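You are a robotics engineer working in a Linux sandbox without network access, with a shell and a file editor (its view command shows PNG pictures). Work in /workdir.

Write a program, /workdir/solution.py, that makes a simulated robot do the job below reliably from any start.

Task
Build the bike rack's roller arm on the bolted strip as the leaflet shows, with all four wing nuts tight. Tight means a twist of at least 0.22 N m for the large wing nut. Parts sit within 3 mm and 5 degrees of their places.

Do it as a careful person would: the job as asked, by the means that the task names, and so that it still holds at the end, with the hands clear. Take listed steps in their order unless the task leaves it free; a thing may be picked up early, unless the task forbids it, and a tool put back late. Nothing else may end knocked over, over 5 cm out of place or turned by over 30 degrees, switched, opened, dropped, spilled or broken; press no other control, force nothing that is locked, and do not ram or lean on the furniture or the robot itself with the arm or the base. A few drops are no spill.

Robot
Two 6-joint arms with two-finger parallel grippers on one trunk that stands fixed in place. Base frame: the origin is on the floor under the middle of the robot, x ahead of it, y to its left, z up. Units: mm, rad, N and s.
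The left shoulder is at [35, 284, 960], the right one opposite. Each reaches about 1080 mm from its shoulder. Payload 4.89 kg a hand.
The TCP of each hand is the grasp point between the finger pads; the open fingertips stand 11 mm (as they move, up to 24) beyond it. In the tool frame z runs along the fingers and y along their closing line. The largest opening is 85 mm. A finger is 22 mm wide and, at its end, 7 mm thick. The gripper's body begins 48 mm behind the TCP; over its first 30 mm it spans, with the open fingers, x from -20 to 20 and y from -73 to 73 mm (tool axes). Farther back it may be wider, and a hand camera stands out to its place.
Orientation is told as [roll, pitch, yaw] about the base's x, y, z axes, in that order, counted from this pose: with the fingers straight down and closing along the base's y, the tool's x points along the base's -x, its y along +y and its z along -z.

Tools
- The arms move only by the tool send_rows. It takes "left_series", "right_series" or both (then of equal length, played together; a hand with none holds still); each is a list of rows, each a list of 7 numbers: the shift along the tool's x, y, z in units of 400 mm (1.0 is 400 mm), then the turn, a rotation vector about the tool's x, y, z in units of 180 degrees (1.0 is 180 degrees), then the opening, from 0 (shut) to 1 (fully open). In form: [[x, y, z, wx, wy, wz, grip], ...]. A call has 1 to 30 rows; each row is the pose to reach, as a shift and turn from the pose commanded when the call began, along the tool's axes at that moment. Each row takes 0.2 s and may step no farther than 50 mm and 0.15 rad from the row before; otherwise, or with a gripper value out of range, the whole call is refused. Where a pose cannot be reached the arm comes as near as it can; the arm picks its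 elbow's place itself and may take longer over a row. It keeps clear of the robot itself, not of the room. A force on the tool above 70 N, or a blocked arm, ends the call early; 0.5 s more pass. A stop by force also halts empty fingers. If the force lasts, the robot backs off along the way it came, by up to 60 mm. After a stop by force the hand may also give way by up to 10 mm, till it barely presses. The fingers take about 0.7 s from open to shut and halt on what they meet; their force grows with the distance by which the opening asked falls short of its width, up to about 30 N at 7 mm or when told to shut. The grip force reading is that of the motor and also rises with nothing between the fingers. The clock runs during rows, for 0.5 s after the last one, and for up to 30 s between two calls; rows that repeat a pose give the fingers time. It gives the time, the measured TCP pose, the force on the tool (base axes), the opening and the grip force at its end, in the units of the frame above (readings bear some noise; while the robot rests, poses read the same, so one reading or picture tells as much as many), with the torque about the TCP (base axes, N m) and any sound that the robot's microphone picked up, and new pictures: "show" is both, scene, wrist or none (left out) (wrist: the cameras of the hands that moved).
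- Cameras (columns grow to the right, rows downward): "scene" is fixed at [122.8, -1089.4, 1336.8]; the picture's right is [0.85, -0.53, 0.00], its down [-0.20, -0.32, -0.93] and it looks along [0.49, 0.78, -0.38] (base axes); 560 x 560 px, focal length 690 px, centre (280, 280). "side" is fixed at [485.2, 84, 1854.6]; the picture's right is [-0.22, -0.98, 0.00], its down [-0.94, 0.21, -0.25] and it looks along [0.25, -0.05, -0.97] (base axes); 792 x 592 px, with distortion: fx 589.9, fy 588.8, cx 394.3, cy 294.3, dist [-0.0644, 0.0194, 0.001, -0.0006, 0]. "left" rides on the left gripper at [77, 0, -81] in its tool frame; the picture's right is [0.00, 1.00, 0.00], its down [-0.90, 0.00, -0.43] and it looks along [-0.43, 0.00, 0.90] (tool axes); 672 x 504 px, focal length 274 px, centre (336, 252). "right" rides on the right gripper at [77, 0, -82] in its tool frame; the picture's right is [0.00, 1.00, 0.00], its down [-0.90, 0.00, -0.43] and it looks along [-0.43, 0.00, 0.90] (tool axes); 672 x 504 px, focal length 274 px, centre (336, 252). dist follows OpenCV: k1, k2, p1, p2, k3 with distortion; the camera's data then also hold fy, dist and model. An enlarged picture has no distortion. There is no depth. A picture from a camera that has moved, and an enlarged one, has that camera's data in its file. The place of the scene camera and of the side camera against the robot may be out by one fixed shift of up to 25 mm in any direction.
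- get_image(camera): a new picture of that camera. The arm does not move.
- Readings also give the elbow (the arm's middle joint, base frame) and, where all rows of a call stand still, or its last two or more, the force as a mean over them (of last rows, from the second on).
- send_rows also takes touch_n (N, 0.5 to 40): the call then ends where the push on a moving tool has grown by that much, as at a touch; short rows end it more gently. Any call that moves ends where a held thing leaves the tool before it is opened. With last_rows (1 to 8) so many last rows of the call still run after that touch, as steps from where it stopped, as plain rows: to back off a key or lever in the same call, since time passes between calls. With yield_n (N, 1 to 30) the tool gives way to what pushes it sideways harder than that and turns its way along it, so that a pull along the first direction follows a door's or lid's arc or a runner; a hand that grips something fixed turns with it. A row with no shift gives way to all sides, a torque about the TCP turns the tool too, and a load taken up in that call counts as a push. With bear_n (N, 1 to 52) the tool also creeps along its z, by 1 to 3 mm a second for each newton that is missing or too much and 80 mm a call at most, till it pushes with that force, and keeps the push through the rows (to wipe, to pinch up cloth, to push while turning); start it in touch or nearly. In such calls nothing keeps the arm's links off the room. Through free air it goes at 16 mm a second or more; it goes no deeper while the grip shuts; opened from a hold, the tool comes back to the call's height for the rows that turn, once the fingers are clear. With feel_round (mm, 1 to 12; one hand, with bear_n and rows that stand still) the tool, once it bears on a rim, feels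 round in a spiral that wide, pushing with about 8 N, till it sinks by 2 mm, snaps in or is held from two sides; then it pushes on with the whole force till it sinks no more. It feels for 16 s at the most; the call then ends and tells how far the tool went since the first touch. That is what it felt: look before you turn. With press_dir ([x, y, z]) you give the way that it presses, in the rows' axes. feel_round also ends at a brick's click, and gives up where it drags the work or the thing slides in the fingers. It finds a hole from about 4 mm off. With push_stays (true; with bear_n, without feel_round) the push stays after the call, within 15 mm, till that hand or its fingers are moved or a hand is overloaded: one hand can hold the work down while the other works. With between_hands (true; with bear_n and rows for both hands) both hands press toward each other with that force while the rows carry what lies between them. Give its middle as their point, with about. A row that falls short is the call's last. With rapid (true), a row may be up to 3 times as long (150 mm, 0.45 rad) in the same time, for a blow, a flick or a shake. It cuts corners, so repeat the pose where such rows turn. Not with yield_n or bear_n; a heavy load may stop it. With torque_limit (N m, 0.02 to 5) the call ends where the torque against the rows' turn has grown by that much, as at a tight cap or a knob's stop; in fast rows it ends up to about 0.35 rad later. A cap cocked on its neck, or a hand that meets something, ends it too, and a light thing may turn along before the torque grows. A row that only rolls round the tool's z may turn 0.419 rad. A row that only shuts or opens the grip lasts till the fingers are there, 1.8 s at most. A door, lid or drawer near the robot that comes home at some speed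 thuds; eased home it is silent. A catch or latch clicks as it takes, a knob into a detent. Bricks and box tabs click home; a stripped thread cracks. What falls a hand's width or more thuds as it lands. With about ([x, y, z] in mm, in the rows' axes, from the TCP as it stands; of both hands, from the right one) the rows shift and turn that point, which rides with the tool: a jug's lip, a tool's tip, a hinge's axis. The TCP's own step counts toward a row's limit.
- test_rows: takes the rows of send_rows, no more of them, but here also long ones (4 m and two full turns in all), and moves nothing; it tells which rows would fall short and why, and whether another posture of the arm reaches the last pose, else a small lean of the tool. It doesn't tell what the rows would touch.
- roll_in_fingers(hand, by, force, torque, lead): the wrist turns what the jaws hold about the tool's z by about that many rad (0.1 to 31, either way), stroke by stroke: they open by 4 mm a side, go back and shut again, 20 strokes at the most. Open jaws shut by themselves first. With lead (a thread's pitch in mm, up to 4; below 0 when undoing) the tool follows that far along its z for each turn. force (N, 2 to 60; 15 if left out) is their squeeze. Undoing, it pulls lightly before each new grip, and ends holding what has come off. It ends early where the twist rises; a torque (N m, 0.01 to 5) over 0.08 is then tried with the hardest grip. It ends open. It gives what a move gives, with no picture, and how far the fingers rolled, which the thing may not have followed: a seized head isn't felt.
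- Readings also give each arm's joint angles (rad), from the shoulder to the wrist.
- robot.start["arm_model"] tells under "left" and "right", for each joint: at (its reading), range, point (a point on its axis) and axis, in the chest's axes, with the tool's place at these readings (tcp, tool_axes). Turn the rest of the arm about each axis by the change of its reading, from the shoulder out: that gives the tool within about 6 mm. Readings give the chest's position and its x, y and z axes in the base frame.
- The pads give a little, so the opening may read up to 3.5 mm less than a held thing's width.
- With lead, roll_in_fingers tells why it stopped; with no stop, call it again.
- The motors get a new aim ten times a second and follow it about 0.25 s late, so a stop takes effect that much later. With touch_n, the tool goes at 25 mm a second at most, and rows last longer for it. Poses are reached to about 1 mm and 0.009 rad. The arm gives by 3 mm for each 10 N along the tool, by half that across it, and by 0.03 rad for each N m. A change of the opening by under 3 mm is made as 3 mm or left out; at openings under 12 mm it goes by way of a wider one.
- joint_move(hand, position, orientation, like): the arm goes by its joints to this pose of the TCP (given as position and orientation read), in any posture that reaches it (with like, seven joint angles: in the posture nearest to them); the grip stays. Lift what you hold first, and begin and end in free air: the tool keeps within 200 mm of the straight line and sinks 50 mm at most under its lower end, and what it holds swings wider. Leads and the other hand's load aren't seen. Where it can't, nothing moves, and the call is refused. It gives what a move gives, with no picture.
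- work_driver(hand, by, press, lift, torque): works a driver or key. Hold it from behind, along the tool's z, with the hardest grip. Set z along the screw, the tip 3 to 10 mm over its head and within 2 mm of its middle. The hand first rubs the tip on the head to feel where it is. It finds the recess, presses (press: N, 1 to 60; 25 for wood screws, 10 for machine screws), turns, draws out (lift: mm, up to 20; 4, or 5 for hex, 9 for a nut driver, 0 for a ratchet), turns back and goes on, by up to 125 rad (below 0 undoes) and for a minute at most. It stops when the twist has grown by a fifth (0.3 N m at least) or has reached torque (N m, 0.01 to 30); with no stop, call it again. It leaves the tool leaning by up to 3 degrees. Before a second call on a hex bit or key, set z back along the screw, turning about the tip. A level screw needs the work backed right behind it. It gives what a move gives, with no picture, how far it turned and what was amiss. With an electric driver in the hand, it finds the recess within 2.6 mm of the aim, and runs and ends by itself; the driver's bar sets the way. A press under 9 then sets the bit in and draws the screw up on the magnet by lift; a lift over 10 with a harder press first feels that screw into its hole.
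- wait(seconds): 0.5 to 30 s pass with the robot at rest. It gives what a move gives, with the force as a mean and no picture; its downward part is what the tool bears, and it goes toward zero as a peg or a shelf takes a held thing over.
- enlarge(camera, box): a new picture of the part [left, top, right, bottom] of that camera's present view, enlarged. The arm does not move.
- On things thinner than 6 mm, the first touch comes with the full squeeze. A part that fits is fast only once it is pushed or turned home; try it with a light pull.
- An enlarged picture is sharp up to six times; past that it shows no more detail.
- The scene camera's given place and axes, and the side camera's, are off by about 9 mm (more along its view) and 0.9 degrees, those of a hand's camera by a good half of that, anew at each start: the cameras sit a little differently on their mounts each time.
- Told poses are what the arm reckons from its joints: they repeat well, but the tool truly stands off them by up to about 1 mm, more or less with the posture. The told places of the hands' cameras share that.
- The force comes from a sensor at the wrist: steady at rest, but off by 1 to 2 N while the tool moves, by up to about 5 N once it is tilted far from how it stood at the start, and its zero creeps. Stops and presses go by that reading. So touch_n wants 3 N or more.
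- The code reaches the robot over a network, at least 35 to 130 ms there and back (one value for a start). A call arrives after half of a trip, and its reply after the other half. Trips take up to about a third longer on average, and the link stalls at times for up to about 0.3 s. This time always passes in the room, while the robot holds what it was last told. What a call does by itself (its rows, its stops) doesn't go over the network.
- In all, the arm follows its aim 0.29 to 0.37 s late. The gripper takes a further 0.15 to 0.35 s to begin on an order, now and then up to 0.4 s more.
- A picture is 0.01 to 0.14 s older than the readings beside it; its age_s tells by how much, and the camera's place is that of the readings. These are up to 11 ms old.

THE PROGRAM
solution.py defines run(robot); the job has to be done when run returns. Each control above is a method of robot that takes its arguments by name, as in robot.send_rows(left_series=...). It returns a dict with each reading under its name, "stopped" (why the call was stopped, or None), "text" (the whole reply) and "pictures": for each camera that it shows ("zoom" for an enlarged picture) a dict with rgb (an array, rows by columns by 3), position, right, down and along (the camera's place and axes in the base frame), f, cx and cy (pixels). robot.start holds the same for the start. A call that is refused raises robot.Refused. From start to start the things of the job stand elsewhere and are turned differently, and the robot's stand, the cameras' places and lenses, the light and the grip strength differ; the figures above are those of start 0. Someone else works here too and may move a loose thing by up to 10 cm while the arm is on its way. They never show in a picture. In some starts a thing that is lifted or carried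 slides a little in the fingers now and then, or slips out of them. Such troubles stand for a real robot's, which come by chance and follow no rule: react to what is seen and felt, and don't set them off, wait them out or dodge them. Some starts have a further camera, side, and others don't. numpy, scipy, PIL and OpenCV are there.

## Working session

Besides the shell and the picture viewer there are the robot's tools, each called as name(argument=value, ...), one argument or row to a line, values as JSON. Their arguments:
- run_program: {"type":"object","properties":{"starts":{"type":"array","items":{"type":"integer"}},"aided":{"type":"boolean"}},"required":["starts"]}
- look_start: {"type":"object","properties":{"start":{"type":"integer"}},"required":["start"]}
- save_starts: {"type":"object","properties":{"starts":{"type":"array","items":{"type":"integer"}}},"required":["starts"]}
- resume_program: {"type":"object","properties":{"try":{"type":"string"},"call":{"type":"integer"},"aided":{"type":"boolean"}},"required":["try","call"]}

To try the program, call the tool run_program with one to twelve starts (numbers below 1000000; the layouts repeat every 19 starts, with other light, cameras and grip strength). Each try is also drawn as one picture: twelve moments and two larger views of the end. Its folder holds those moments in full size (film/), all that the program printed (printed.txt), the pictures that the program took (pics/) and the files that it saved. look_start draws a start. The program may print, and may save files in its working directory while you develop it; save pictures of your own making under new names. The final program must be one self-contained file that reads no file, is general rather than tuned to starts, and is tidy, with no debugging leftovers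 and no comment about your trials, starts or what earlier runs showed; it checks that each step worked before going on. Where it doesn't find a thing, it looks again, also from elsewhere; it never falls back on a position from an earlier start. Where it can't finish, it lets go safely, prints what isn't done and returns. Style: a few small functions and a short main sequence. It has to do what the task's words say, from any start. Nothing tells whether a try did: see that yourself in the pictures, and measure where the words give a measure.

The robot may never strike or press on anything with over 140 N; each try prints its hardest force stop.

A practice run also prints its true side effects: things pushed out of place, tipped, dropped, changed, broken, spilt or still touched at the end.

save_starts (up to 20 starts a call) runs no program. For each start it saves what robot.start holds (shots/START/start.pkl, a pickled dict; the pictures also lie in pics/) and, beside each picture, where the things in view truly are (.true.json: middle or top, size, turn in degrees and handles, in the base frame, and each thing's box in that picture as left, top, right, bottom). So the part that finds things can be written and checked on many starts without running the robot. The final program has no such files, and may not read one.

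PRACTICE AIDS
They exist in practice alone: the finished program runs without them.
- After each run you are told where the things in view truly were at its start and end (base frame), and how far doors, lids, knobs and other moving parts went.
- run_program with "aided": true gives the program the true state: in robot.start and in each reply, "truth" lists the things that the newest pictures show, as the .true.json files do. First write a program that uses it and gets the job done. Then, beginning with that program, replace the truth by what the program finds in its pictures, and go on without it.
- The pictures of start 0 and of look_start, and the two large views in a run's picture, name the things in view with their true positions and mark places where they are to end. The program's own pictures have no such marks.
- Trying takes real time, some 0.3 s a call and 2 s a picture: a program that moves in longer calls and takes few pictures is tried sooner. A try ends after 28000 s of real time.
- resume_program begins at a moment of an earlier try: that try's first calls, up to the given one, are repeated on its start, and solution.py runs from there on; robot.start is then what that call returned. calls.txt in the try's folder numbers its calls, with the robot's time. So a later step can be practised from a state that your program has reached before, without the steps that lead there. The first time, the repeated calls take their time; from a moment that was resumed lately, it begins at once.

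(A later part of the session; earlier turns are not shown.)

```bash
cd /workdir; cat src/8_handle.py
```

```text
# ---------------------------------------------------------------- getting about and looking round

CRUISE, HOVER = 145.0, 68.0  # the least heights of hand and load over the mat: to cross it, to look at a part
VIEWPOINTS = [(-25, 245), (-25, -245), (130, 90), (130, -90), (60, 450), (60, -450), (-170, 150), (-170, -150)]


def lowest(arm, T, opening):
    """The height of the lowest point of hand and load."""
    return apply(T, np.vstack([hand_points(round(opening), round(opening)), arm.carried()]))[:, 2].min()


def raised(arm, T, height, opening):
    return shifted(T, max(0, height - lowest(arm, T, opening)) * Z)


def room_at(arm, relief, T):
    room = arm.headroom(relief, T, FULL_OPENING, arm.width, 8)
    return min(room, relief.headroom(apply(T, arm.carried()), 8)) if arm.load else room


def travel(bench, arm, target, opening=None):
    """Rise, cross over whatever stands in between, and come down at the target."""
    for other in bench.arms:
        if other is not arm and norm((other.T - other.home)[:3, 3]) > 20:
            travel(bench, other, other.home)
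    relief = bench.relief()
    for height in bench.frame[2, 3] + CRUISE + np.arange(0, 200, 25):
        up, over = (arm.drawn_in(raised(arm, T, height, arm.width)) for T in (arm.T, target))
        if min(room_at(arm, relief, T) for T in arm.between(up, over, 42)) > 6:
            break
    if opening is not None:
        arm.move(up)
        arm.asked = opening
    arm.move(up, over, target)


def overlook(bench, arm, spot):
    """A wide view from high over a spot of the mat."""
    x, y, _ = apply(inv(bench.frame), spot)
    above = apply(bench.frame, [min(x, MAT_X[1]), min(y, MAT_Y[1]), 380])
    travel(bench, arm, arm.drawn_in(pose(above, DOWN)))
    return arm.look_wide()


def find_bench(left, right):
    """Find the strip from above, and make the two arms agree on where it is."""
    right.move(right.home)
    for x, y in ((700, 0), (620, 160), (620, -120), (780, 80)):
        left.move(left.drawn_in(pose([x, y, 1110], turn(Y, -8) @ DOWN)))
        rough, match = rough_bench(left.view(left.enlarge((0, 0), left.lens.size)))
        if match < 0.6:
            continue
        views = [overlook(Bench(rough, [left, right]), arm, apply(rough, [*spot, 0]))
                 for arm, spot in zip((left, right), VIEWPOINTS)]
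        (frame, share), (other, other_share) = (exact_bench(view, rough) for view in views)
        if min(share, other_share) > SURE:
            bench, shift = Bench(frame, [left, right]), (frame - other)[:3, 3]
            right.shift, right.T, views[1].T = shift, shifted(right.T, shift), shifted(views[1].T, shift)
            for view in views:
                take_stock(bench, view)
            return bench
    raise Mishap("the bolted strip was not found")


def survey(bench, kind, spots):
    """Look down from over the spots, then from further places for as long as a part of the kind is missing."""
    further = apply(bench.frame, np.c_[VIEWPOINTS, np.zeros(len(VIEWPOINTS))])
    further = sorted(further, key=lambda spot: norm(spot - spots[0])) if spots else further
    for spot in itertools.chain(spots, itertools.takewhile(lambda _: bench.lacks(kind), further)):
        arm = max(bench.arms, key=lambda arm: (spot[1] + 40) * arm.shoulder[1])
        view = overlook(bench, arm, spot)
        take_stock(bench, view)
        if bench.lacks(kind):
            search_odd_places(bench, view, kind)


# ---------------------------------------------------------------- taking and setting down

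def nearest_alike(kind, T, to):
    """Of the moves that leave a part looking the same, the one that brings T nearest to a pose."""
    alike = symmetries(kind)
    return alike[np.einsum("kij,ij->k", (T @ alike)[:, :3, :3], to[:3, :3]).argmax()]


def locate(bench, arm, part, radius, least=SEEN):
    """Look closely at a loose part and bring its pose up to date."""
    view = arm.look(part.points, radius + 6)
    before, (part.T, part.share) = part.T, refit(bench, part, view, radius)
    if part.share < SURE and radius > 10:
        anyhow = identify(bench, view.behind(bench.things(part)), apply(before, part.shape.centre), [part.kind], True)
        if anyhow and anyhow.share > part.share + 0.08:
            part.T = anyhow.T
            part.T, part.share = refit(bench, part, view, 2)
    part.T = part.T @ nearest_alike(part.kind, part.T, before)
    if part.share < least:
        part.T = before
        bench.phantoms.append(part.centre)
        raise Mishap(f"the {part.kind} is not where it was")
    if part.share > SURE:
        bench.note(part)


def in_sight(bench, arm, part, T):
    """Whether other parts would leave the camera a view of this one from a pose of the tool."""
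    return arm.lens.behind(bench.things(part), T @ arm.eye).screened(part.points).mean() < 0.3


def lookout(bench, arm, part, hover):
    """The hover pose, or else one nearby from which the part can be seen."""
    relief = bench.relief()
    others = (arm.drawn_in(raised(arm, pose(part.centre) @ spin(Z, a) @ pose(R=DOWN), part.centre[2] + height, 60))
              for height in (HOVER, CRUISE) for a in (0, 45, -45, 90, -90, 135, -135, 180))
    others = (T for T in others if abs(arm.twist(T)) < TWIST_LIMIT and room_at(arm, relief, T) > 6)
    return next((T for T in itertools.chain([hover], others) if in_sight(bench, arm, part, T)), hover)


def reaim(bench, plan, before, within):
    """The tool's pose for a part that was planned at another pose; None if that calls for a new plan."""
    part, was = plan.part, apply(before, plan.part.shape.centre)
    shift, yaw = part.centre - was, rotvec(part.T[:3, :3] @ before[:3, :3].T) * Z
    tool = pose(was + shift * [1, 1, part.kind != "nut"], turn(yaw)) @ pose(-was) @ plan.tool
    lacking = max(0, CLEARANCE - plan.arm.headroom(bench.relief(part), tool, plan.opening, plan.grasp.width, 0))
    near = norm(shift) < within and norm(yaw) < 0.2 and angle_between(part.T, before) < (12 if within > 4 else 25)
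    return shifted(tool, lacking * Z) if near and lacking < 2 and plan.arm.spare_reach(tool) > -3 else None


def squeezed(part, held, grasp):
    """A part's pose in the tool's frame, turned as in the grasp, once the pads have squared and centred it."""
    held = held @ nearest_alike(part.kind, held, inv(grasp.T))
    contact, line = apply(held, grasp.contact), (held @ grasp.T)[:3, 1]
    return pose(contact * [1, 0, 1], swing(line, Y)) @ pose(-contact) @ held


def pick(bench, plan):
    """Take a part as planned. Gives False, with the hand empty, if a closer look calls for a new plan."""
    arm, part, planned = plan.arm, plan.part, plan.part.T
    height = max(bench.frame[2, 3] + HOVER, part.points[:, 2].max() + 15)
    hover = arm.drawn_in(raised(arm, plan.tool, height, plan.opening))
    outlook = lookout(bench, arm, part, hover)
    travel(bench, arm, outlook, plan.opening)
    locate(bench, arm, part, 26)
    tool = reaim(bench, plan, planned, 6)
    if tool is None:
        return False
    if outlook is not hover:
        travel(bench, arm, hover)
    back = unit(Z - tool[2, 1] * tool[:3, 1])  # along the pads' faces
    above = arm.drawn_in(raised(arm, shifted(tool, 20 * back), height - 6, plan.opening))
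    touched = arm.feel((above, 5), (shifted(tool, 20 * back), 5), (shifted(tool, 4 * back), 5), (tool, 1.5))
    if touched and (arm.T - tool)[2, 3] > 3.5:
        arm.move(shifted(arm.T, 10 * back))
        raise Mishap(f"something is in the way of the {part.kind}")
    floor, planned, plan.tool = arm.T[2, 3] + 1 if touched else -np.inf, part.T, tool
    if in_sight(bench, arm, part, arm.T):
        locate(bench, arm, part, 7, 0.7 * SEEN)
    tool = reaim(bench, plan, planned, 4)
    if tool is None:
        return False
    arm.settle(shifted(tool, max(0, floor - tool[2, 3]) * Z), 0.6 if part.kind == "nut" else 1.2)
    if plan.grasp.lands and not arm.feel((shifted(tool, -4 * Z), 0.7), touch=4) and (tool - arm.T)[2, 3] > 3.3:
        arm.move(tool)
    arm.grasp = plan.grasp
    arm.take(part)
    arm.held = squeezed(part, inv(arm.T) @ part.T, plan.grasp)
    bench.loose.remove(part)
    return True


def check_hold(bench, arm, view):
    """Fit the held part's pose in the hand anew; gives whether it has stayed about as it was."""
    shape, before, axes = arm.load.shape, arm.T @ arm.held, arm.T[:3, :3]
    twist = 10 * (arm.load.kind == "nut" and arm.grasp.mounts)  # a nut that is held by its boss may turn about it
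    T, share = max((fit(shape, before @ spin(Z, a), view, [1.5, 0.4, 0.5, 0.7, 2, 0.7 + twist / 3], axes, 0.3)
                    for a in {0, twist, -twist}), key=lambda entry: entry[1])
    contact = pose(apply(arm.T, [0, 0, fingertip(arm.width) - 6]))
    slid = [shifted(contact @ spin(axes[:, 1], a) @ inv(contact) @ T, -drop * Z)
            for a in range(-24, 25, 8) for drop in (0, 3, 6, 10)]
    other, its_share = best_fit(shape, slid, view, 6, [3, 0.5, 2, 1.5, 8, 2], 4, axes=axes, least=0.3)
    if its_share > max(1.15 * share, SEEN):
        T, share = other, its_share
    if share > 0.7 * SEEN:
        arm.held = inv(arm.T) @ T
    return norm(apply(arm.T @ arm.held, shape.points) - apply(before, shape.points), axis=1).max() < 4


def set_down(bench, arm, goals, short=7):
    """Set the held part down on the mat in one of the goal poses, and see how it lies."""
    part, relief = arm.load, bench.relief()
    for _ in range(2):
        place = best_place(arm, arm.grasp, arm.held, goals, relief, short)
        if place.tool is None:
            raise Mishap(f"there is no room for the {part.kind}")
        travel(bench, arm, arm.drawn_in(raised(arm, place.tool, bench.frame[2, 3] + HOVER, arm.width)))
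        if check_hold(bench, arm, arm.look(apply(arm.T, arm.carried()), 12)):
            break
    hover, goal = arm.T, goals[np.argmin([angle_between(T, place.tool @ arm.held) for T in goals])]
    tool = best_place(arm, arm.grasp, arm.held, goal[None], relief, short).tool
    tool = place.tool if tool is None else tool
    above = arm.drawn_in(raised(arm, tool, bench.frame[2, 3] + HOVER - 6, arm.width))
    arm.feel((above, 5), (shifted(tool, 4 * Z), 5), (shifted(tool, -4 * Z), 1.2), touch=5)
    if (arm.T - tool)[2, 3] > 8:
        bench.clutter.append(prism(ring(25, 12), 0, 60).at(pose(goal[:3, 3])))
        raise Mishap(f"something is in the way of the {part.kind}")
    resting = rests_near(Part(part.kind, arm.T @ arm.held))[0]
    part.T, part.moves = bench.ground().rested(part.shape, resting, resting[:3, 3] + 1e4 * Z), part.moves + 1
    bench.loose.append(part)
    arm.let_go(place.opening)
    arm.move(arm.drawn_in(shifted(arm.T, (hover - arm.T)[2, 3] * Z)))
    if in_sight(bench, arm, part, arm.T):
        locate(bench, arm, part, 20)


def shove(bench, plan):
    """Push a part out into the open with shut fingers, and see where it has got to."""
    arm, part = plan.arm, plan.part
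    travel(bench, arm, arm.drawn_in(raised(arm, plan.tool, part.points[:, 2].max() + HOVER, 0)), plan.opening)
    arm.feel((shifted(plan.tool, 6 * Z), 5), (shifted(plan.tool, -3 * Z), 1), touch=4)
    rise = max((arm.T - plan.tool)[2, 3] + 0.6, -0.8) * Z
    if rise[2] > 4 or arm.feel((shifted(plan.tool, rise), 2), (shifted(plan.goals, rise), 5), touch=7):
        raise Mishap(f"the {part.kind} could not be pushed far")
    survey(bench, part.kind, [arm.T[:3, 3]])


def put_aside(bench, arm):
    """Set the held part down where it lay at first, or else at any free place."""
    part, relief = Part(arm.load.kind, arm.T @ arm.held), bench.relief()
    rests = [bench.frame @ pose(p) for kind, p in RESTS if kind == part.kind and kind in BOARDS]
    choices = [np.array([T, T @ spin(Z, 180)][:SPINS[part.kind]]) for T in rests] or [
        np.array([resting_at(part.shape, T, spot) for T in attitudes_there])
        for attitudes_there in resting_turns(part.kind) + [turns(24) @ pose(R=part.T[:3, :3])]
        for spot, _ in free_spots(bench, part, part.centre)]
    for short, goals in itertools.product((7, 25), choices):
        if best_place(arm, arm.grasp, arm.held, goals, relief, short).tool is not None:
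            return set_down(bench, arm, goals, short)
    raise Mishap(f"there is no room for the {part.kind}")


# ---------------------------------------------------------------- putting parts on the bolts

NUDGES = [(0, 0)] + [r * np.array(d) for r in (0.9, 1.8) for d in ((1, 0), (-1, 0), (0, 1), (0, -1))] + [(0, 0)]


def bolts_of(seat):
    return dict(fork=INNER, cover=BOLT_Y).get(seat.kind, (seat.T[1, 3],))


def standoff(bench, arm, seat, entry, relief, rank):
    """A pose near the entry from which the camera sees both the held part and the tips of its bolts."""
    tips = apply(bench.strip, [(*p, z) for y in bolts_of(seat) for p in ring(5.5, 8, (0, y)) for z in (BOLT_TOP, BOLT_TOP - 9)])

    def cost(T):
        hidden = arm.sight(T).behind(arm.load.shape.at(T @ arm.held)).screened(tips).mean()
        unfit = arm.spare_reach(T) < 0 or room_at(arm, relief, T) < 2
        return norm((T - entry)[:2, 3]) + 200 * hidden + 300 * unfit

    shifts = [np.zeros(2)] + [p for radius in (10, 20, 30, 42, 56) for p in ring(radius, 12)]
    return arm.drawn_in(sorted((shifted(entry, [*p, 18]) for p in shifts), key=cost)[2 * rank])


def find_bolts(bench, arm, seat, view):
    """Fit the strip, which is loose in its cleats, to the tips of the seat's bolts."""
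    ys, T, slack = bolts_of(seat), bench.strip, 3.0
    view = view.behind(arm.load.shape.at(arm.T @ arm.held))
    if seat.kind in ("washer", "nut"):  # the bare bolt mirrors the cover, so that its edges are faint
        T, slack = best_fit(bolt_in_cover(ys[0], seat.kind == "nut"), [T], view, 7, [3, 3, 0.3, 0, 0, 0.5], least=0.3)[0], 0.5
    T, share = best_fit(bolt_tips(ys), [T], view.behind(bench.things()), 2.4 * slack,
                        [slack, slack, 0.3, 0, 0, 1.5 * (len(ys) > 1)], least=0.3)
    if share > SEEN:
        bench.strip = T
    return share > SEEN


def align(bench, arm, seat):
    """Bring the held part just over its bolts. Gives the plan to mount it, and the tool's pose as it enters."""
    for attempt in range(4):
        relief = bench.relief()
        plan = best_mount(bench, arm, arm.grasp, arm.held, seat, relief)
        if plan.tool is None:
            break
        goal, middle = inv(bench.strip) @ plan.tool @ arm.held, arm.load.shape.centre
        depth = BOLT_TOP + middle[2] - apply(goal, middle)[2]
        outlook = standoff(bench, arm, seat, shifted(plan.tool, depth * Z), relief, attempt)
        if min(room_at(arm, relief, T) for T in arm.between(arm.T, outlook, 10)) > 2 and angle_between(arm.T, outlook) < 10:
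            arm.move(outlook)
        else:
            travel(bench, arm, outlook)
        tips = apply(bench.strip, [(0, y, z) for y in bolts_of(seat) for z in (BOLT_TOP, BOLT_TOP - 20)])
        view = arm.look(np.vstack([apply(arm.T, arm.carried()), tips]), 12)
        if check_hold(bench, arm, view) & find_bolts(bench, arm, seat, view):
            plan.tool = bench.strip @ goal @ inv(arm.held)
            entry = shifted(plan.tool, depth * Z)
            arm.move(shifted(entry, 10 * Z), shifted(entry, 3 * Z))
            arm.settle(shifted(entry, 3 * Z), 0.4)
            return plan, entry
    raise Mishap(f"the {seat.kind} could not be lined up with its bolt")


def lower(arm, target):
    """Lower the held part to the target, nudging it sideways wherever it catches. Gives whether it got there."""
    for nudge in NUDGES:
        height = (arm.T - target)[2, 3]
        legs = ((height + 1, 2), (max(height - 7, 2), 1.5), (2, 3.5), (-1, 1.5))
        arm.feel(*((shifted(target, [*nudge, z]), step) for z, step in legs))
        if (arm.T - target)[2, 3] < 3:
            return True
    return False


def seen_on_bolt(bench, arm, seat, gaps):
    """Which of these heights over its seat the camera sees a part at, or None."""
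    poses = [shifted(bench.strip @ seat.T, gap * Z) for gap in gaps]
    view = arm.look(np.vstack(apply(np.array(poses), seat.shape.points)), 10).behind(bench.things() + bench.bolts())
    yaws = dict(spacer=(0, 15, 30)).get(seat.kind, (0,))
    slack = [1, 1, 0.7, 0.5, 0.5, 8 if len(yaws) > 1 else 0.5]
    shares = [best_fit(seat.shape, [T @ spin(Z, a) for a in yaws], view, 3, slack, least=0.25)[1] for T in poses]
    return gaps[np.argmax(shares)] if max(shares) > 0.8 * SEEN else None


def gap_to_seat(bench, arm, seat):
    """How far over its seat the part that was let go has come to rest."""
    for rise in (0, 25, 25):
        if rise:
            arm.feel((arm.drawn_in(shifted(arm.T, rise * Z)), 5), touch=15)
        for gaps in ([0], np.arange(4, BOLT_TOP - seat.T[2, 3], 2)):
            if (gap := seen_on_bolt(bench, arm, seat, gaps)) is not None:
                return gap
    raise Mishap(f"the {seat.kind} is not on its bolt")


def mount(bench, arm, seat):
    """Thread the held part on its bolts, lower it as far as the hand can go, and let it sink to its seat."""
    part, (plan, entry) = arm.load, align(bench, arm, seat)
    for _ in range(4):
        with suppress(Slip):
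            if not lower(arm, plan.tool) and (entry - arm.T)[2, 3] < 7:
                arm.feel((shifted(entry, 15 * Z), 4), touch=15)
                plan, entry = align(bench, arm, seat)
                continue
        arm.let_go(plan.opening)
        gap = gap_to_seat(bench, arm, seat)
        if not gap:
            return
        arm.feel((shifted(entry, (seat.T[2, 3] + gap - BOLT_TOP) * Z), 3))
        arm.take(part)
    raise Mishap(f"the {seat.kind} does not go down its bolt")
```

```bash
cd /workdir; cat src/8_nuts.py src/9_main.py; cat dev/mk.sh dev/dbg.py dev/x5.py dev/ed.py
```

```text
# ---------------------------------------------------------------- the wing nuts

TIGHT = 0.7             # N m at the wrist: enough for the thread's friction, and for the stack to settle
TURNING_OPENING = 48.0  # lets the wings pass


def roll(arm, degrees, step, **options):
    """Turn about the tool's axis, or about the held nut's, and follow the thread."""
    angles = np.linspace(0, degrees, int(np.ceil(abs(degrees) / step)) + 1)[1:]
    centre = arm.held[:3, 3] if arm.load else np.zeros(3)
    return arm.send([[*(centre - turn(Z, a) @ centre + PITCH * a / 360 * Z), 0, 0, np.radians(a), arm.asked]
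                     for a in angles], **options)


def stroke_left(arm):
    return arm.twist(arm.T) + TWIST_LIMIT - 10


def start_thread(bench, arm, seat):
    """Set the held nut on its bolt and turn it till the thread draws it down."""
    for _ in range(3):
        entry = align(bench, arm, seat)[1]
        if tilt_of(arm.held) > 3.5:
            raise Mishap("the nut sits askew in the fingers")
        arm.feel((shifted(entry, -5 * Z), 1.2), touch=5)
        top, stroke = arm.T[2, 3], stroke_left(arm)
        if entry[2, 3] - top > 0.8:
            roll(arm, stroke, 21, bear_n=5)
            if top - arm.T[2, 3] > 0.5:
                return
            roll(arm, -stroke, 21, bear_n=2)
        arm.feel((shifted(arm.T, 15 * Z), 3), touch=15)
    raise Mishap("the nut does not take the thread")


def regrip(arm):
    """Take the nut on the bolt, first going back by half a turn if the wrist is at its end."""
    if stroke_left(arm) < 10:
        arm.asked, back = 0.0, [[0, 0, 0, 0, 0, -angle] for angle in np.linspace(0, np.pi, 9)]
        arm.send([[*row, TURNING_OPENING] for row in back] + [[*back[-1], arm.asked]])
    elif arm.asked:
        arm.grip(0)
    if not 13.5 < arm.width < 24:
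        arm.grip(TURNING_OPENING)
        raise Mishap("the nut is not on its bolt")


def tighten(arm, zero):
    """Turn the nut by small steps. Gives whether it got tight."""
    for _ in range(40):
        regrip(arm)
        roll(arm, np.clip(20 * (TIGHT - arm.moment[2] + zero), 3, 8), 4)
        if arm.moment[2] - zero > TIGHT:
            return True
    return False


def run_down(arm):
    """Turn a started nut stroke by stroke till it meets its washer, and tighten it."""
    zero = arm.moment[2]
    for _ in range(22):
        regrip(arm)
        if roll(arm, stroke_left(arm), 22.5, torque_limit=0.1) and tighten(arm, zero):
            break
    arm.grip(TURNING_OPENING)


def screw_on(bench, arm, seat):
    start_thread(bench, arm, seat)
    foot = apply(bench.strip, [0, seat.T[1, 3], BOLT_TOP - NUT_ENTRY - 1.5 * PITCH])
    upright = pose(foot, levelled(arm.T @ arm.held)[:3, :3])
    arm.let_go(TURNING_OPENING)
    arm.settle(upright @ arm.grasp.T, 0.5)
    run_down(arm)
    bench.screwed.append((arm, arm.T))


def try_nut(bench, arm, tool):
    """Go back to a nut that was screwed on and take up any slack. Gives whether it is tight."""
    for _ in range(2):
        with suppress(Mishap):
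            travel(bench, arm, shifted(tool, 30 * Z), TURNING_OPENING)
            arm.feel((tool, 4))
            tight = tighten(arm, arm.moment[2])
            arm.grip(TURNING_OPENING)
            if tight:
                return True
    return False


# ---------------------------------------------------------------- the job

def empty_hands(bench):
    for arm, _ in itertools.product(bench.arms, range(3)):
        with suppress(Mishap):
            if arm.load:
                put_aside(bench, arm)


def carry_out(bench, plan, seat):
    """Make one planned move. Gives whether it filled the seat."""
    if plan.grasp is None:
        shove(bench, plan)
        return False
    if not pick(bench, plan):
        return False
    if plan.goals is not None:
        set_down(bench, plan.arm, plan.goals)
        return False
    (screw_on if seat.kind == "nut" else mount)(bench, plan.arm, seat)
    return True


def fell_into_place(bench, seat):
    """Whether a part that slipped has come to rest on the seat; it then counts as loose no longer."""
    for part in bench.loose:
        if part.kind == seat.kind and norm(part.centre - apply(bench.strip, seat.centre)) < 2.5 and tilt_of(part.T) < 4:
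            bench.loose.remove(part)
            return True
    return False


def fill(bench, seat):
    """Put a part on a seat, first clearing away what it would shut in. After a mishap, look round and go on."""
    troubles = 0
    for _ in range(30):
        if fell_into_place(bench, seat):
            return
        plan = plan_clearing(bench)
        plan = plan if plan.part else plan_for(bench, seat)
        try:
            if not plan.part:
                raise Mishap(f"no {seat.kind} can be taken")
            if carry_out(bench, plan, seat):
                return
        except Mishap as trouble:
            print(f"Trying again: {trouble}.")
            troubles += 1 if plan.part else 3
            if plan.part:
                plan.part.misses.append(plan.tool)
            empty_hands(bench)
            if troubles > 9 or any(arm.load for arm in bench.arms):
                break
            suspects = [plan.part] if plan.part else [part for part in bench.loose if part.kind == seat.kind]
            with suppress(Mishap):
                survey(bench, (plan.part or seat).kind, [part.centre for part in suspects])
    raise Mishap(f"no {seat.kind} could be put on")


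def clear_hands(bench):
    empty_hands(bench)
    for arm in sorted(bench.arms, key=lambda arm: -norm((arm.T - arm.home)[:3, 3])):
        with suppress(Mishap):
            travel(bench, arm, arm.home)


def run(robot):
    try:
        bench = find_bench(Arm(robot, "left"), Arm(robot, "right"))
    except Mishap as trouble:
        print(f"Nothing is built: {trouble}.")
        return
    try:
        for seat in SEATS:
            fill(bench, seat)
            bench.mounted.append(seat)
        slack = sum(not try_nut(bench, arm, tool) for arm, tool in bench.screwed)
        print(f"Not done: {slack} wing nuts are not tight." if slack else "The roller arm is built and its wing nuts are tight.")
    except Mishap as trouble:
        missing = ", ".join(seat.kind for seat in SEATS[len(bench.mounted):])
        print(f"Not done: {trouble}. Still to do: {missing or 'checking the wing nuts'}.")
    clear_hands(bench)
#!/bin/bash
# mk.sh [extra files...] : build solution.py from src + extras
cd /workdir; cat src/[0-9]*.py "$@" > solution.py; python3 -c "import ast;ast.parse(open('solution.py').read())"


# ================= development logging (not part of the final program)
import pickle, time, traceback, os
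np.set_printoptions(precision=1, suppress=True, linewidth=250)
class Spy:
    def __init__(s, robot, n=0):
        s._r, s.n, s.clock, s.start, s.Refused, s.last = robot, n, 0, robot.start, robot.Refused, robot.start
    def __getattr__(s, name):
        f = getattr(s._r, name)
        def call(**kw):
            try: r = f(**kw)
            except Exception as e:
                log('REFUSED', name, str(e)[:300]); raise
            if s.clock > CAP: raise KeyboardInterrupt('time cap')
            s.n += 1; s.clock = r.get('clock', s.clock); s.last = r
            t = r.get('text', '')
            for line in t.split('\n'):
                if 'sound' in line.lower() or 'heard' in line.lower() or 'thud' in line or 'crack' in line: log('SOUND', line[:200])
            return r
        return call
SPY = None; BENCH = None; CAP = 2600
def log(*a):
    with open('log.txt', 'a') as f: f.write(f'{SPY.n:4d} {SPY.clock:6.1f} ' + ' '.join(f'{x:.2f}' if isinstance(x, (float, np.floating)) else str(x) for x in a) + '\n')
def state(b):
    return dict(call=SPY.n, frame=b.frame, strip=b.strip, loose=[(p.kind, p.T, p.share, p.moves, p.misses) for p in b.loose], mounted=len(b.mounted), phantoms=b.phantoms, screwed=[(a.side, T) for a, T in b.screwed],
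                clutter=[(c.corners, c.normals) for c in b.clutter],
                arms=[{k: v for k, v in vars(a).items() if k not in ('robot', 'lens', 'load', 'grasp')} |
                      dict(_lens=(a.lens.f, a.lens.centre, a.lens.size), _load=a.load and a.load.kind,
                           _grasp=a.grasp and (a.grasp.T, a.grasp.contact, a.grasp.width)) for a in b.arms])
def restore(st, robot):
    arms = []
    for d in st['arms']:
        a = Arm.__new__(Arm); vars(a).update(d); a.robot = robot; f, c, size = d['_lens']
        a.lens = View(dict(rgb=np.zeros((size[1], size[0], 3), np.uint8), f=f, cx=c[0] + .5, cy=c[1] + .5), a.told_eye)
        a.load = d['_load'] and Part(d['_load'], np.eye(4)); a.grasp = d['_grasp'] and Grasp(*d['_grasp']); arms.append(a)
    b = Bench(st['frame'], arms); b.strip = st['strip']; b.loose = [Part(*p[:4], p[4] or []) for p in st['loose']]; b.screwed = [(arms[s == 'right'], T) for s, T in st.get('screwed', [])]; b.mounted = SEATS[:st['mounted']]; b.phantoms = list(st.get('phantoms', []))
    b.clutter = [Solid(*c) for c in st['clutter']]
    return b
def dump(tag, b, **more):
    with open('states.pkl', 'ab') as f: pickle.dump(dict(state(b), tag=tag, **more), f)
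def wrap(name):
    def deco(w):
        f = globals()[name]; globals()[name] = lambda *a, **k: w(f, *a, **k)
    return deco
def wrapm(name):
    def deco(w):
        f = getattr(Arm, name); setattr(Arm, name, lambda *a, **k: w(f, *a, **k))
    return deco
def dpose(A, B, c):
    return f'd{apply(B, c) - apply(A, c)} a{np.degrees(rotvec(B[:3, :3] @ A[:3, :3].T))}'
LAST = {}
@wrapm('view')
def _(f, arm, picture):
    v = f(arm, picture); LAST['view'] = v; return v
@wrap('best_fit')
def _(f, *a, **k):
    r = f(*a, **k); LAST['fit'] = r; return r
@wrap('fit')
def _(f, *a, **k):
    r = f(*a, **k); LAST.setdefault('fits', []).append(r); return r
@wrapm('send')
def _(f, arm, rows, **k):
    r = f(arm, rows, **k)
    if r and 'touch_n' not in k and 'torque_limit' not in k: log('STOP', r[:200], arm.force)
    return r
@wrapm('feel')
def _(f, arm, *legs, **k):
    r = f(arm, *legs, **k); log('   feel', 'touch' if r else 'free', 'left', (arm.T - legs[-1][0])[:3, 3], 'F', arm.force, '' if not r or 'as much as was asked' in r else r[:150]); return r
@wrapm('settle')
def _(f, arm, T, within):
    n = SPY.n; f(arm, T, within); log('   settle', SPY.n - n, (arm.T - T)[:3, 3], angle_between(arm.T, T))
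@wrap('take_stock')
def _(f, b, view):
    dump('stock', b, view=view.T); t = time.process_time(); f(b, view)
    log('stock %.1fs' % (time.process_time() - t), 'lacks', [k for k in SHAPE if b.lacks(k)], 'clutter', len(b.clutter), ' '.join(f'{p.kind[:2]}{p.share:.2f}' + (f'/{tilt_of(p.T):.0f}' if 3 < tilt_of(p.T) < 87 else '') for p in b.loose))
@wrap('search_odd_places')
def _(f, b, view, kind):
    dump('odd', b, view=view.T); t, old = time.process_time(), list(b.loose); f(b, view, kind)
    log('odd %.1fs' % (time.process_time() - t), kind, *['%.2f %s t%.0f' % (p.share, apply(inv(b.frame), p.centre).round(), tilt_of(p.T)) for p in b.loose if p not in old])
@wrap('locate')
def _(f, b, arm, part, radius, *a):
    T = part.T
    try: f(b, arm, part, radius, *a)
    finally:
        log('  locate', part.kind, radius, part.share, dpose(T, part.T, part.shape.centre), 'at', apply(inv(b.frame), part.centre), 'r%.0f e%.0f' % tuple(np.degrees(np.arcsin(part.T[2, 1:3].clip(-1, 1)))))
        dump('locate', b, view=LAST['view'].T, index=b.loose.index(part), before=T, radius=radius, side=arm.side)
@wrap('check_hold')
def _(f, b, arm, view):
    H = arm.held; LAST['fits'] = []; r = f(b, arm, view)
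    log('  hold', r, 'tight', LAST['fits'][0][1], 'broad', LAST['fit'][1], dpose(H, arm.held, arm.load.shape.centre), 'w', arm.width)
    dump('hold', b, view=view.T, before=H, side=arm.side); return r
@wrap('find_bolts')
def _(f, b, arm, seat, view):
    S = b.strip; r = f(b, arm, seat, view)
    log('  bolts', LAST['fit'][1], dpose(S, b.strip, [0, seat.T[1, 3], BOLT_TOP]), 'total', dpose(b.frame, b.strip, [0, seat.T[1, 3], BOLT_TOP]))
    dump('bolts', b, view=view.T, before=S, side=arm.side); return r
@wrap('seen_on_bolt')
def _(f, b, arm, seat, gaps):
    r = f(b, arm, seat, gaps); T, s = LAST['fit']
    log('  seated', r, s, dpose(b.strip @ seat.T, T, seat.shape.centre)); dump('seated', b, view=LAST['view'].T, found=T, side=arm.side); return r
@wrap('pick')
def _(f, b, plan):
    k = plan.part.kind
    log('pick', k, plan.arm.side, 'cost %.0f tilt %.0f twist %.0f open %.0f' % (plan.cost, tilt_of(plan.tool), plan.arm.twist(plan.tool), plan.opening), 'grasp', grasps(k).index(plan.grasp) if plan.grasp in grasps(k) else 'pinch%.0f%s' % (plan.grasp.width, 'L' * int(plan.grasp.lands)), 'relay' if plan.goals is not None else '')
    r = f(b, plan); log('  picked', r, 'w', plan.arm.width, 'of', plan.grasp.width); return r
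@wrapm('grip')
def _(f, arm, opening):
    f(arm, opening)
    if opening == 0: log('   shut', arm.width, 'F', arm.force)
@wrap('shove')
def _(f, b, plan):
    log('PRINT SHOVE', plan.part.kind, apply(inv(b.frame), plan.part.centre).round(), (plan.goals - plan.tool)[:2, 3].round(), plan.arm.side, 'tilt %.0f' % tilt_of(plan.tool)); f(b, plan)
@wrap('fell_into_place')
def _(f, b, seat):
    r = f(b, seat)
    if r: log('PRINT FELL INTO PLACE')
    return r
@wrap('set_down')
def _(f, b, arm, *a):
    log('set_down'); f(b, arm, *a)
@wrap('fill')
def _(f, b, seat):
    global BENCH; BENCH = b
    log('=== seat', SEATS.index(seat), seat.kind, seat.T[1:3, 3], 'cpu %.0f' % time.process_time(), time.strftime('%H:%M:%S')); dump('fill', b); f(b, seat)
_print = print
def print(*a):
    log('PRINT', *a); _print(*a)
_run = run
def run(robot):
    global SPY; SPY = Spy(robot); log('cwd', os.getcwd(), time.strftime('%H:%M:%S'))
    try: _run(SPY)
    except (Exception, KeyboardInterrupt):
        log(traceback.format_exc()); _print('CRASH')
    log('END')
def states(folder):
    out = []
    with open(folder + '/states.pkl', 'rb') as f:
        while True:
            try: out.append(pickle.load(f))
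            except EOFError: return out
@wrap('roll')
def _(f, arm, degrees, step, **k):
    r = f(arm, degrees, step, **k); log('   roll %.0f' % degrees, 'STOPPED' if r else '-', 'tw %.1f' % arm.twist(arm.T), apply(inv(BENCH.strip), arm.T[:3, 3]), 'F', arm.force, 'M', arm.moment[2], 'w', arm.width); return r
@wrap('tighten')
def _(f, arm, zero):
    t, n = arm.twist(arm.T), SPY.n; r = f(arm, zero); log('  tighten', r, 'by %.1f' % (t - arm.twist(arm.T)), 'calls', SPY.n - n, 'M', arm.moment[2], 'zero', zero); return r
@wrap('try_nut')
def _(f, b, arm, tool):
    log('=== seat 20 try', apply(inv(b.strip), tool[:3, 3])); dump('try', b); return f(b, arm, tool)
@wrap('start_thread')
def _(f, b, arm, seat):
    try: f(b, arm, seat)
    finally: log('  started', 'held', arm.held[:3, 3], 'tilt', tilt_of(arm.held))


# ================= drop test (dev): tries whose folder/slot says so drop each part once while carrying
import re
def _mode():
    m = re.search(r'start(\d+)', os.getcwd())
    if m: return int(m.group(1)) >= 5000, int(m.group(1))
    for k in range(99):
        try: os.mkdir('/workdir/tmp/slots/%d' % k); return k % 2 == 1, k
        except FileExistsError: pass
DROPPING, _seed = _mode(); RNG = np.random.default_rng(_seed); ARMED = [False]
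if DROPPING:
    CAP = 2500
    @wrap('fill')
    def _(f, b, seat):
        ARMED[0] = RNG.random() < dict(fork=0.6, cover=0.6, flange=0.4, roller=0.6, spacer=0.5, washer=0.7, nut=0.5)[seat.kind] and RNG.uniform(3, 60 if seat.kind == 'nut' else 36)
        try: f(b, seat)
        except Mishap as e:
            log('PRINT FAILED', e); raise
    @wrapm('send')
    def _(f, arm, rows, **k):
        if ARMED[0] and arm.load and not k and len(rows) >= 3:
            if ARMED[0] >= len(rows) - 1: ARMED[0] = max(ARMED[0] - len(rows), 1)
            else:
                rows = np.array(rows, float); n = int(ARMED[0]); ARMED[0] = False
                rows[n:, 6] = min(85, arm.grasp.width + 10); lost, arm.load = arm.load, None
                f(arm, rows[:n + 4]); lost.T = arm.T @ arm.held
                log('PRINT DROP', lost.kind, apply(inv(BENCH.frame), lost.centre).round()); raise Slip('dropped')
        return f(arm, rows, **k)
    def run_down(arm):
        for _ in range(2): regrip(arm); roll(arm, stroke_left(arm), 22.5)
        arm.grip(TURNING_OPENING)
    def try_nut(*a): return True
def sub(f,a,b):
    s=open(f).read(); assert s.count(a)==1,(f,a,s.count(a)); open(f,'w').write(s.replace(a,b))
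def between(f,a,b,new):
    s=open(f).read(); i=s.index(a); j=s.index(b,i) if b else len(s); open(f,'w').write(s[:i]+new+s[j:])
```

```bash
cd /workdir; cat dev/p7.py dev/c1.py dev/b2.py dev/rp.py dev/sum.py dev/lg.py
```

```text
# p7.py folder:call ... : what is loose there, and plans
exec(open('dev/rp.py').read())
for a in sys.argv[1:]:
    f,c=a.split(':'); S=states('runs/'+f); st=[s for s in S if s['call']<=int(c)][-1]; b=restore(st,None); seat=SEATS[min(len(b.mounted),19)]
    print(a,st['tag'],st['call'],'frame',b.frame[:3,3].round(),'seat',seat.kind,'clutter',[apply(inv(b.frame),c.centre)[:2].round().astype(int).tolist() for c in b.clutter])
    for p in b.loose:
        if p.kind!=seat.kind: continue
        t=time.time(); R=b.relief(p); P=all_picks(b,p,R); d=plan_direct(b,p,seat,R); r=plan_relay(b,p,seat,R)
        print('  ',p.kind,apply(inv(b.frame),p.centre).round(1),'axis',p.T[:3,2],'share %.2f'%p.share,len(p.misses),'picks',[(q.arm.side[0],round(q.cost),round(q.grasp.width)) for q in P[:6]],'direct %.0f relay %.0f'%(d.cost,r.cost),'%.1fs'%(time.time()-t))
exec(open('dev/rp.py').read())
f=sys.argv[1]; S=[s for s in states('runs/'+f) if s['tag']=='fill']; b=restore(S[11],None); seat=SEATS[11]
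p=[q for q in b.loose if q.kind=='cover'][0]; R=b.relief(p)
print(b.frame[:3,3], apply(inv(b.frame),p.centre), [a.shoulder for a in b.arms], b.arms[0].length)
for off in (0,-25,-50,-120,25,50,120):
  rows=[]
  for arm in b.arms:
    for lean in (0,8,16,24,32,42,50,58,-8,-16,-24,-32,-42,-50,-58):
      for az in (90,-90):
        g=grasp_of(38,(0,off,7.5),12,lean,az)
        for a in (0,3,6,10,14,-3,-6,-10,-14):
            across=unit(np.cross(g.T[:3,1],Z)); T=p.T@pose(g.contact)@spin(across,a)@pose(-g.contact)@g.T
            sp=min(arm.spare_reach(T),arm.spare_reach(shifted(T,20*Z)))
            if sp<-3: continue
            hr=[arm.headroom(R,T,38+pl,38,m) for pl,m in ((14,6),(10,2),(6,0))]
            if max(hr)>-3: rows.append((arm.side[0],lean,az,a,round(sp,1),round(float(arm.twist(T))),np.round(hr,1).tolist()))
  print('off',off,len(rows))
  for r in sorted(rows,key=lambda r:-(min(r[4],10)+3*sum(h>0 for h in r[6])))[:6]: print('   ',r)
import sys; _a=sys.argv; sys.argv=sys.argv+['x']
exec(open('dev/b1.py').read()); sys.argv=_a
@lru_cache(None)
def tumbles(kind):
    if kind == "cover":
        return [turn(Z, a) @ turn(X, b) @ turn(Y, c) for a in range(-24, 25, 3) for b in (-16, 0, 16) for c in range(0, 180, 30)]
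    return [turn(Z, a) @ turn(Y, tilt) @ turn(Z, b - a) for tilt in range(0, 91, 18)
            for a in np.linspace(0, 360, round(20 * np.sin(np.radians(tilt))) + 2)[1:] for b in range(0, 360, 10)]
def tumbled(bench, view, kind, log=None):
    shape, eye = SHAPE[kind], view.T[:3, 3]
    t=time.time()
    known=bench.fixtures()+bench.things(); relief=Relief(bench.frame,known)
    known+=[s.at(bench.frame) for s in MAT_SIDES+[CARD]]
    spots=[thing.corners[:12].mean(0) for thing in bench.clutter if norm((thing.centre-eye)[:2])<330 and abs(apply(inv(bench.frame),thing.centre)[1])<MAT_Y[1]]
    if kind=='fork' and not spots: return
    spot,radius=(np.mean(spots,0),60) if kind=='fork' else (apply(bench.frame,[35,0,0]),85)
    ray=(eye-spot)/(eye-spot)[2] if kind=='fork' else Z
    guesses = [pose(spot + height * ray - R @ shape.centre, R) for R in tumbles(kind) for height in dict(fork=(25, 60), cover=(20, 65, 110))[kind]]
    rough=search(shape, guesses, view, radius, 24, known); t1=time.time()-t
    view=view.behind(bench.things())
    for T in rough:
        T0=T
        for spread in (1, 0.5, 0.25):
            centre = apply(T, shape.centre)
            steps = np.array([9, 9, 4] if kind == "fork" else [8, 9, 1.5]) * spread
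            rolls = range(-9, 10) if kind=='cover' and spread==1 else (-1,0,1)
            near = [pose(centre + (eye - centre) * 0.035 * spread * d, turn(np.radians(steps * k))) @ pose(-centre) @ T
                    for d in (-1, 0, 1) for k in itertools.product((-1, 0, 1),rolls,(-1,0,1))]
            T = (search(shape, near, view, 16 * spread, 1, known*(spread>0.3)) + [T])[0]
        p=Part(kind, *fit(shape, T, view, [3, 3, 8, 6, 6, 3], least=0.6 if kind=='fork' else 0.9, all_round=True))
        if relief.headroom(p.points,-4)<-8 or relief.headroom(p.points,6)>8: p.share=-p.share
        yield T0,p,t1
for f in sys.argv[1:]:
  ims=[]
  for c,b,v,kind in cases(f,9):
    t=time.time(); R=list(tumbled(b,v,kind)); F=inv(b.frame)
    if not R: print(f,c,'none'); continue
    k=int(np.argmax([r[1].share for r in R])); p=R[k][1]
    good=[i for i,r in enumerate(R) if norm(r[1].centre-TRUE[f])<8]
    print(f,c,'seen %.1f'%(1-v.screened(TRUE[f]+np.random.randn(50,3)*[30,50,0]).mean()),'%.0fs %.0fs'%(R[0][2],time.time()-t),'best',k,'%.2f'%p.share,(p.centre-TRUE[f]).round(),'tilt %.0f'%tilt_of(p.T),'good',good,'other %.2f'%max([0]+[r[1].share for i,r in enumerate(R) if i not in good]),flush=True)
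# replay helpers: exec after off.py
exec(open('dev/off.py').read())
_s=open('dev/dbg.py').read()
exec(_s[_s.index('def restore('):_s.index('def dump(')]); exec(_s[_s.index("def states("):_s.index("@wrap('roll')")]); exec(_s[_s.index('def dpose('):_s.index('LAST = {}')])
@lru_cache(None)
def picmap(folder):
    calls=[int(l.split()[0]) for l in open(folder+'/calls.txt') if 'enlarge' in l]
    files=sorted(glob.glob(folder+'/pics/*_zoom.png'),key=lambda f:int(os.path.basename(f).split('_')[0]))
    return dict(zip(calls[len(calls)-len(files):],files))
def pic(folder,call): return load(picmap(folder)[call])
def scene(folder,st):
    b=restore(st,None); arm=b.arms[st.get('side')=='right']
    tool=st['view']@inv(arm.eye)
    return b,arm,View(pic(folder,st['call']),st['view'],arm.fingers(tool))
def wide(folder,last,T,arm):
    P=[pic(folder,c) for c in range(last-3,last+1)]
    a, b, c, d = (np.asarray(tile["rgb"], np.float32)[..., :3] + 1 for tile in P)
    top, bottom = (np.hstack([l, r * np.median(l[:, -2:] / r[:, :2], (0, 1))]) for l, r in ((a, b), (c, d)))
    return View(dict(P[0],rgb=np.vstack([top, bottom * np.median(top[-2:] / bottom[:2], (0, 1))])),T,arm.fingers(T@inv(arm.eye)))
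# per-seat one-line summary of a log
import sys,re
for f in sys.argv[1:]:
    out=[f]; 
    for l in open(f+'/log.txt'):
        w=l.split()
        if len(w)<3 or not w[0].isdigit(): continue
        k=w[2]
        if k=='===': out.append(f'\n{w[4]}{w[5][:2]}@{w[0]}/{float(w[1]):.0f}')
        elif k=='pick': out.append(f'{w[4][0].upper()}{w[3][:2]}t{w[8]}'+('R' if w[-1]=='relay' else '')+(w[14][5:] if 'pinch' in w[14] else ''))
        elif k=='locate': out.append('l'+w[5][1:]+(w[-2]+w[-1] if w[3]=='nut' and w[4]!='7' else ''))
        elif k=='tighten': out.append(f'[{w[3][0]} {w[5]}deg M{w[9]}]')
        elif k=='roll' and w[4]=='STOPPED': out.append('stop')
        elif k in('NOPLAN','UPRIGHT','END'): out.append(k)
        elif k=='picked': out.append('w%+.1f'%(float(w[5])-float(w[7])) if w[3]=='True' else 'replan')
        elif k=='hold': out.append('h'+w[5][1:]+('' if w[3]=='True' else '!'))
        elif k=='bolts': out.append('b'+w[3][1:])
        elif k=='feel' and w[3]=='touch': out.append('T'+re.search(r'\[(.*?)\]',l).group(1).split()[2])
        elif k=='seated': out.append('s'+w[4][1:]+('' if w[3]=='0' else '@'+w[3]))
        elif k=='stock': out.append('*')
        elif k=='odd': out.append('odd'+('+' if len(w)>5 else '-'))
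        elif k in('PRINT','SOUND','STOP','REFUSED'):
            t=' '.join(w[3:]).replace('Trying again: ','').replace('heard: ','').replace('the ','').replace('is not where it was','gone').replace('fingers missed','missed').replace('[ ','[')
            if not t.startswith(('dropped','thud')) and not (k=='PRINT' and t.startswith('stopped')): out.append('<'+t[:38]+f'#{w[0]}>')
    s=' '.join(out)
    print(s)
# compact log: lg.py folder [from [to]]
import sys,re
f=sys.argv[1]; a=int(sys.argv[2]) if len(sys.argv)>2 else 0; b=int(sys.argv[3]) if len(sys.argv)>3 else 1e9; n=0
for l in open('runs/'+f+'/log.txt'):
    w=l.split()
    if w and w[0].isdigit(): n=int(w[0])
    if not w or not a<=n<=b or (len(w)>2 and w[2] in ('settle','set_down','stock') and '-a' not in sys.argv): continue
    if len(w)>3 and w[2:4]==['feel','free'] and '-a' not in sys.argv: continue
    l=re.sub(r'\s+',' ',l).replace('[ ','[').replace(' ]',']')
    print(l[:230])
```

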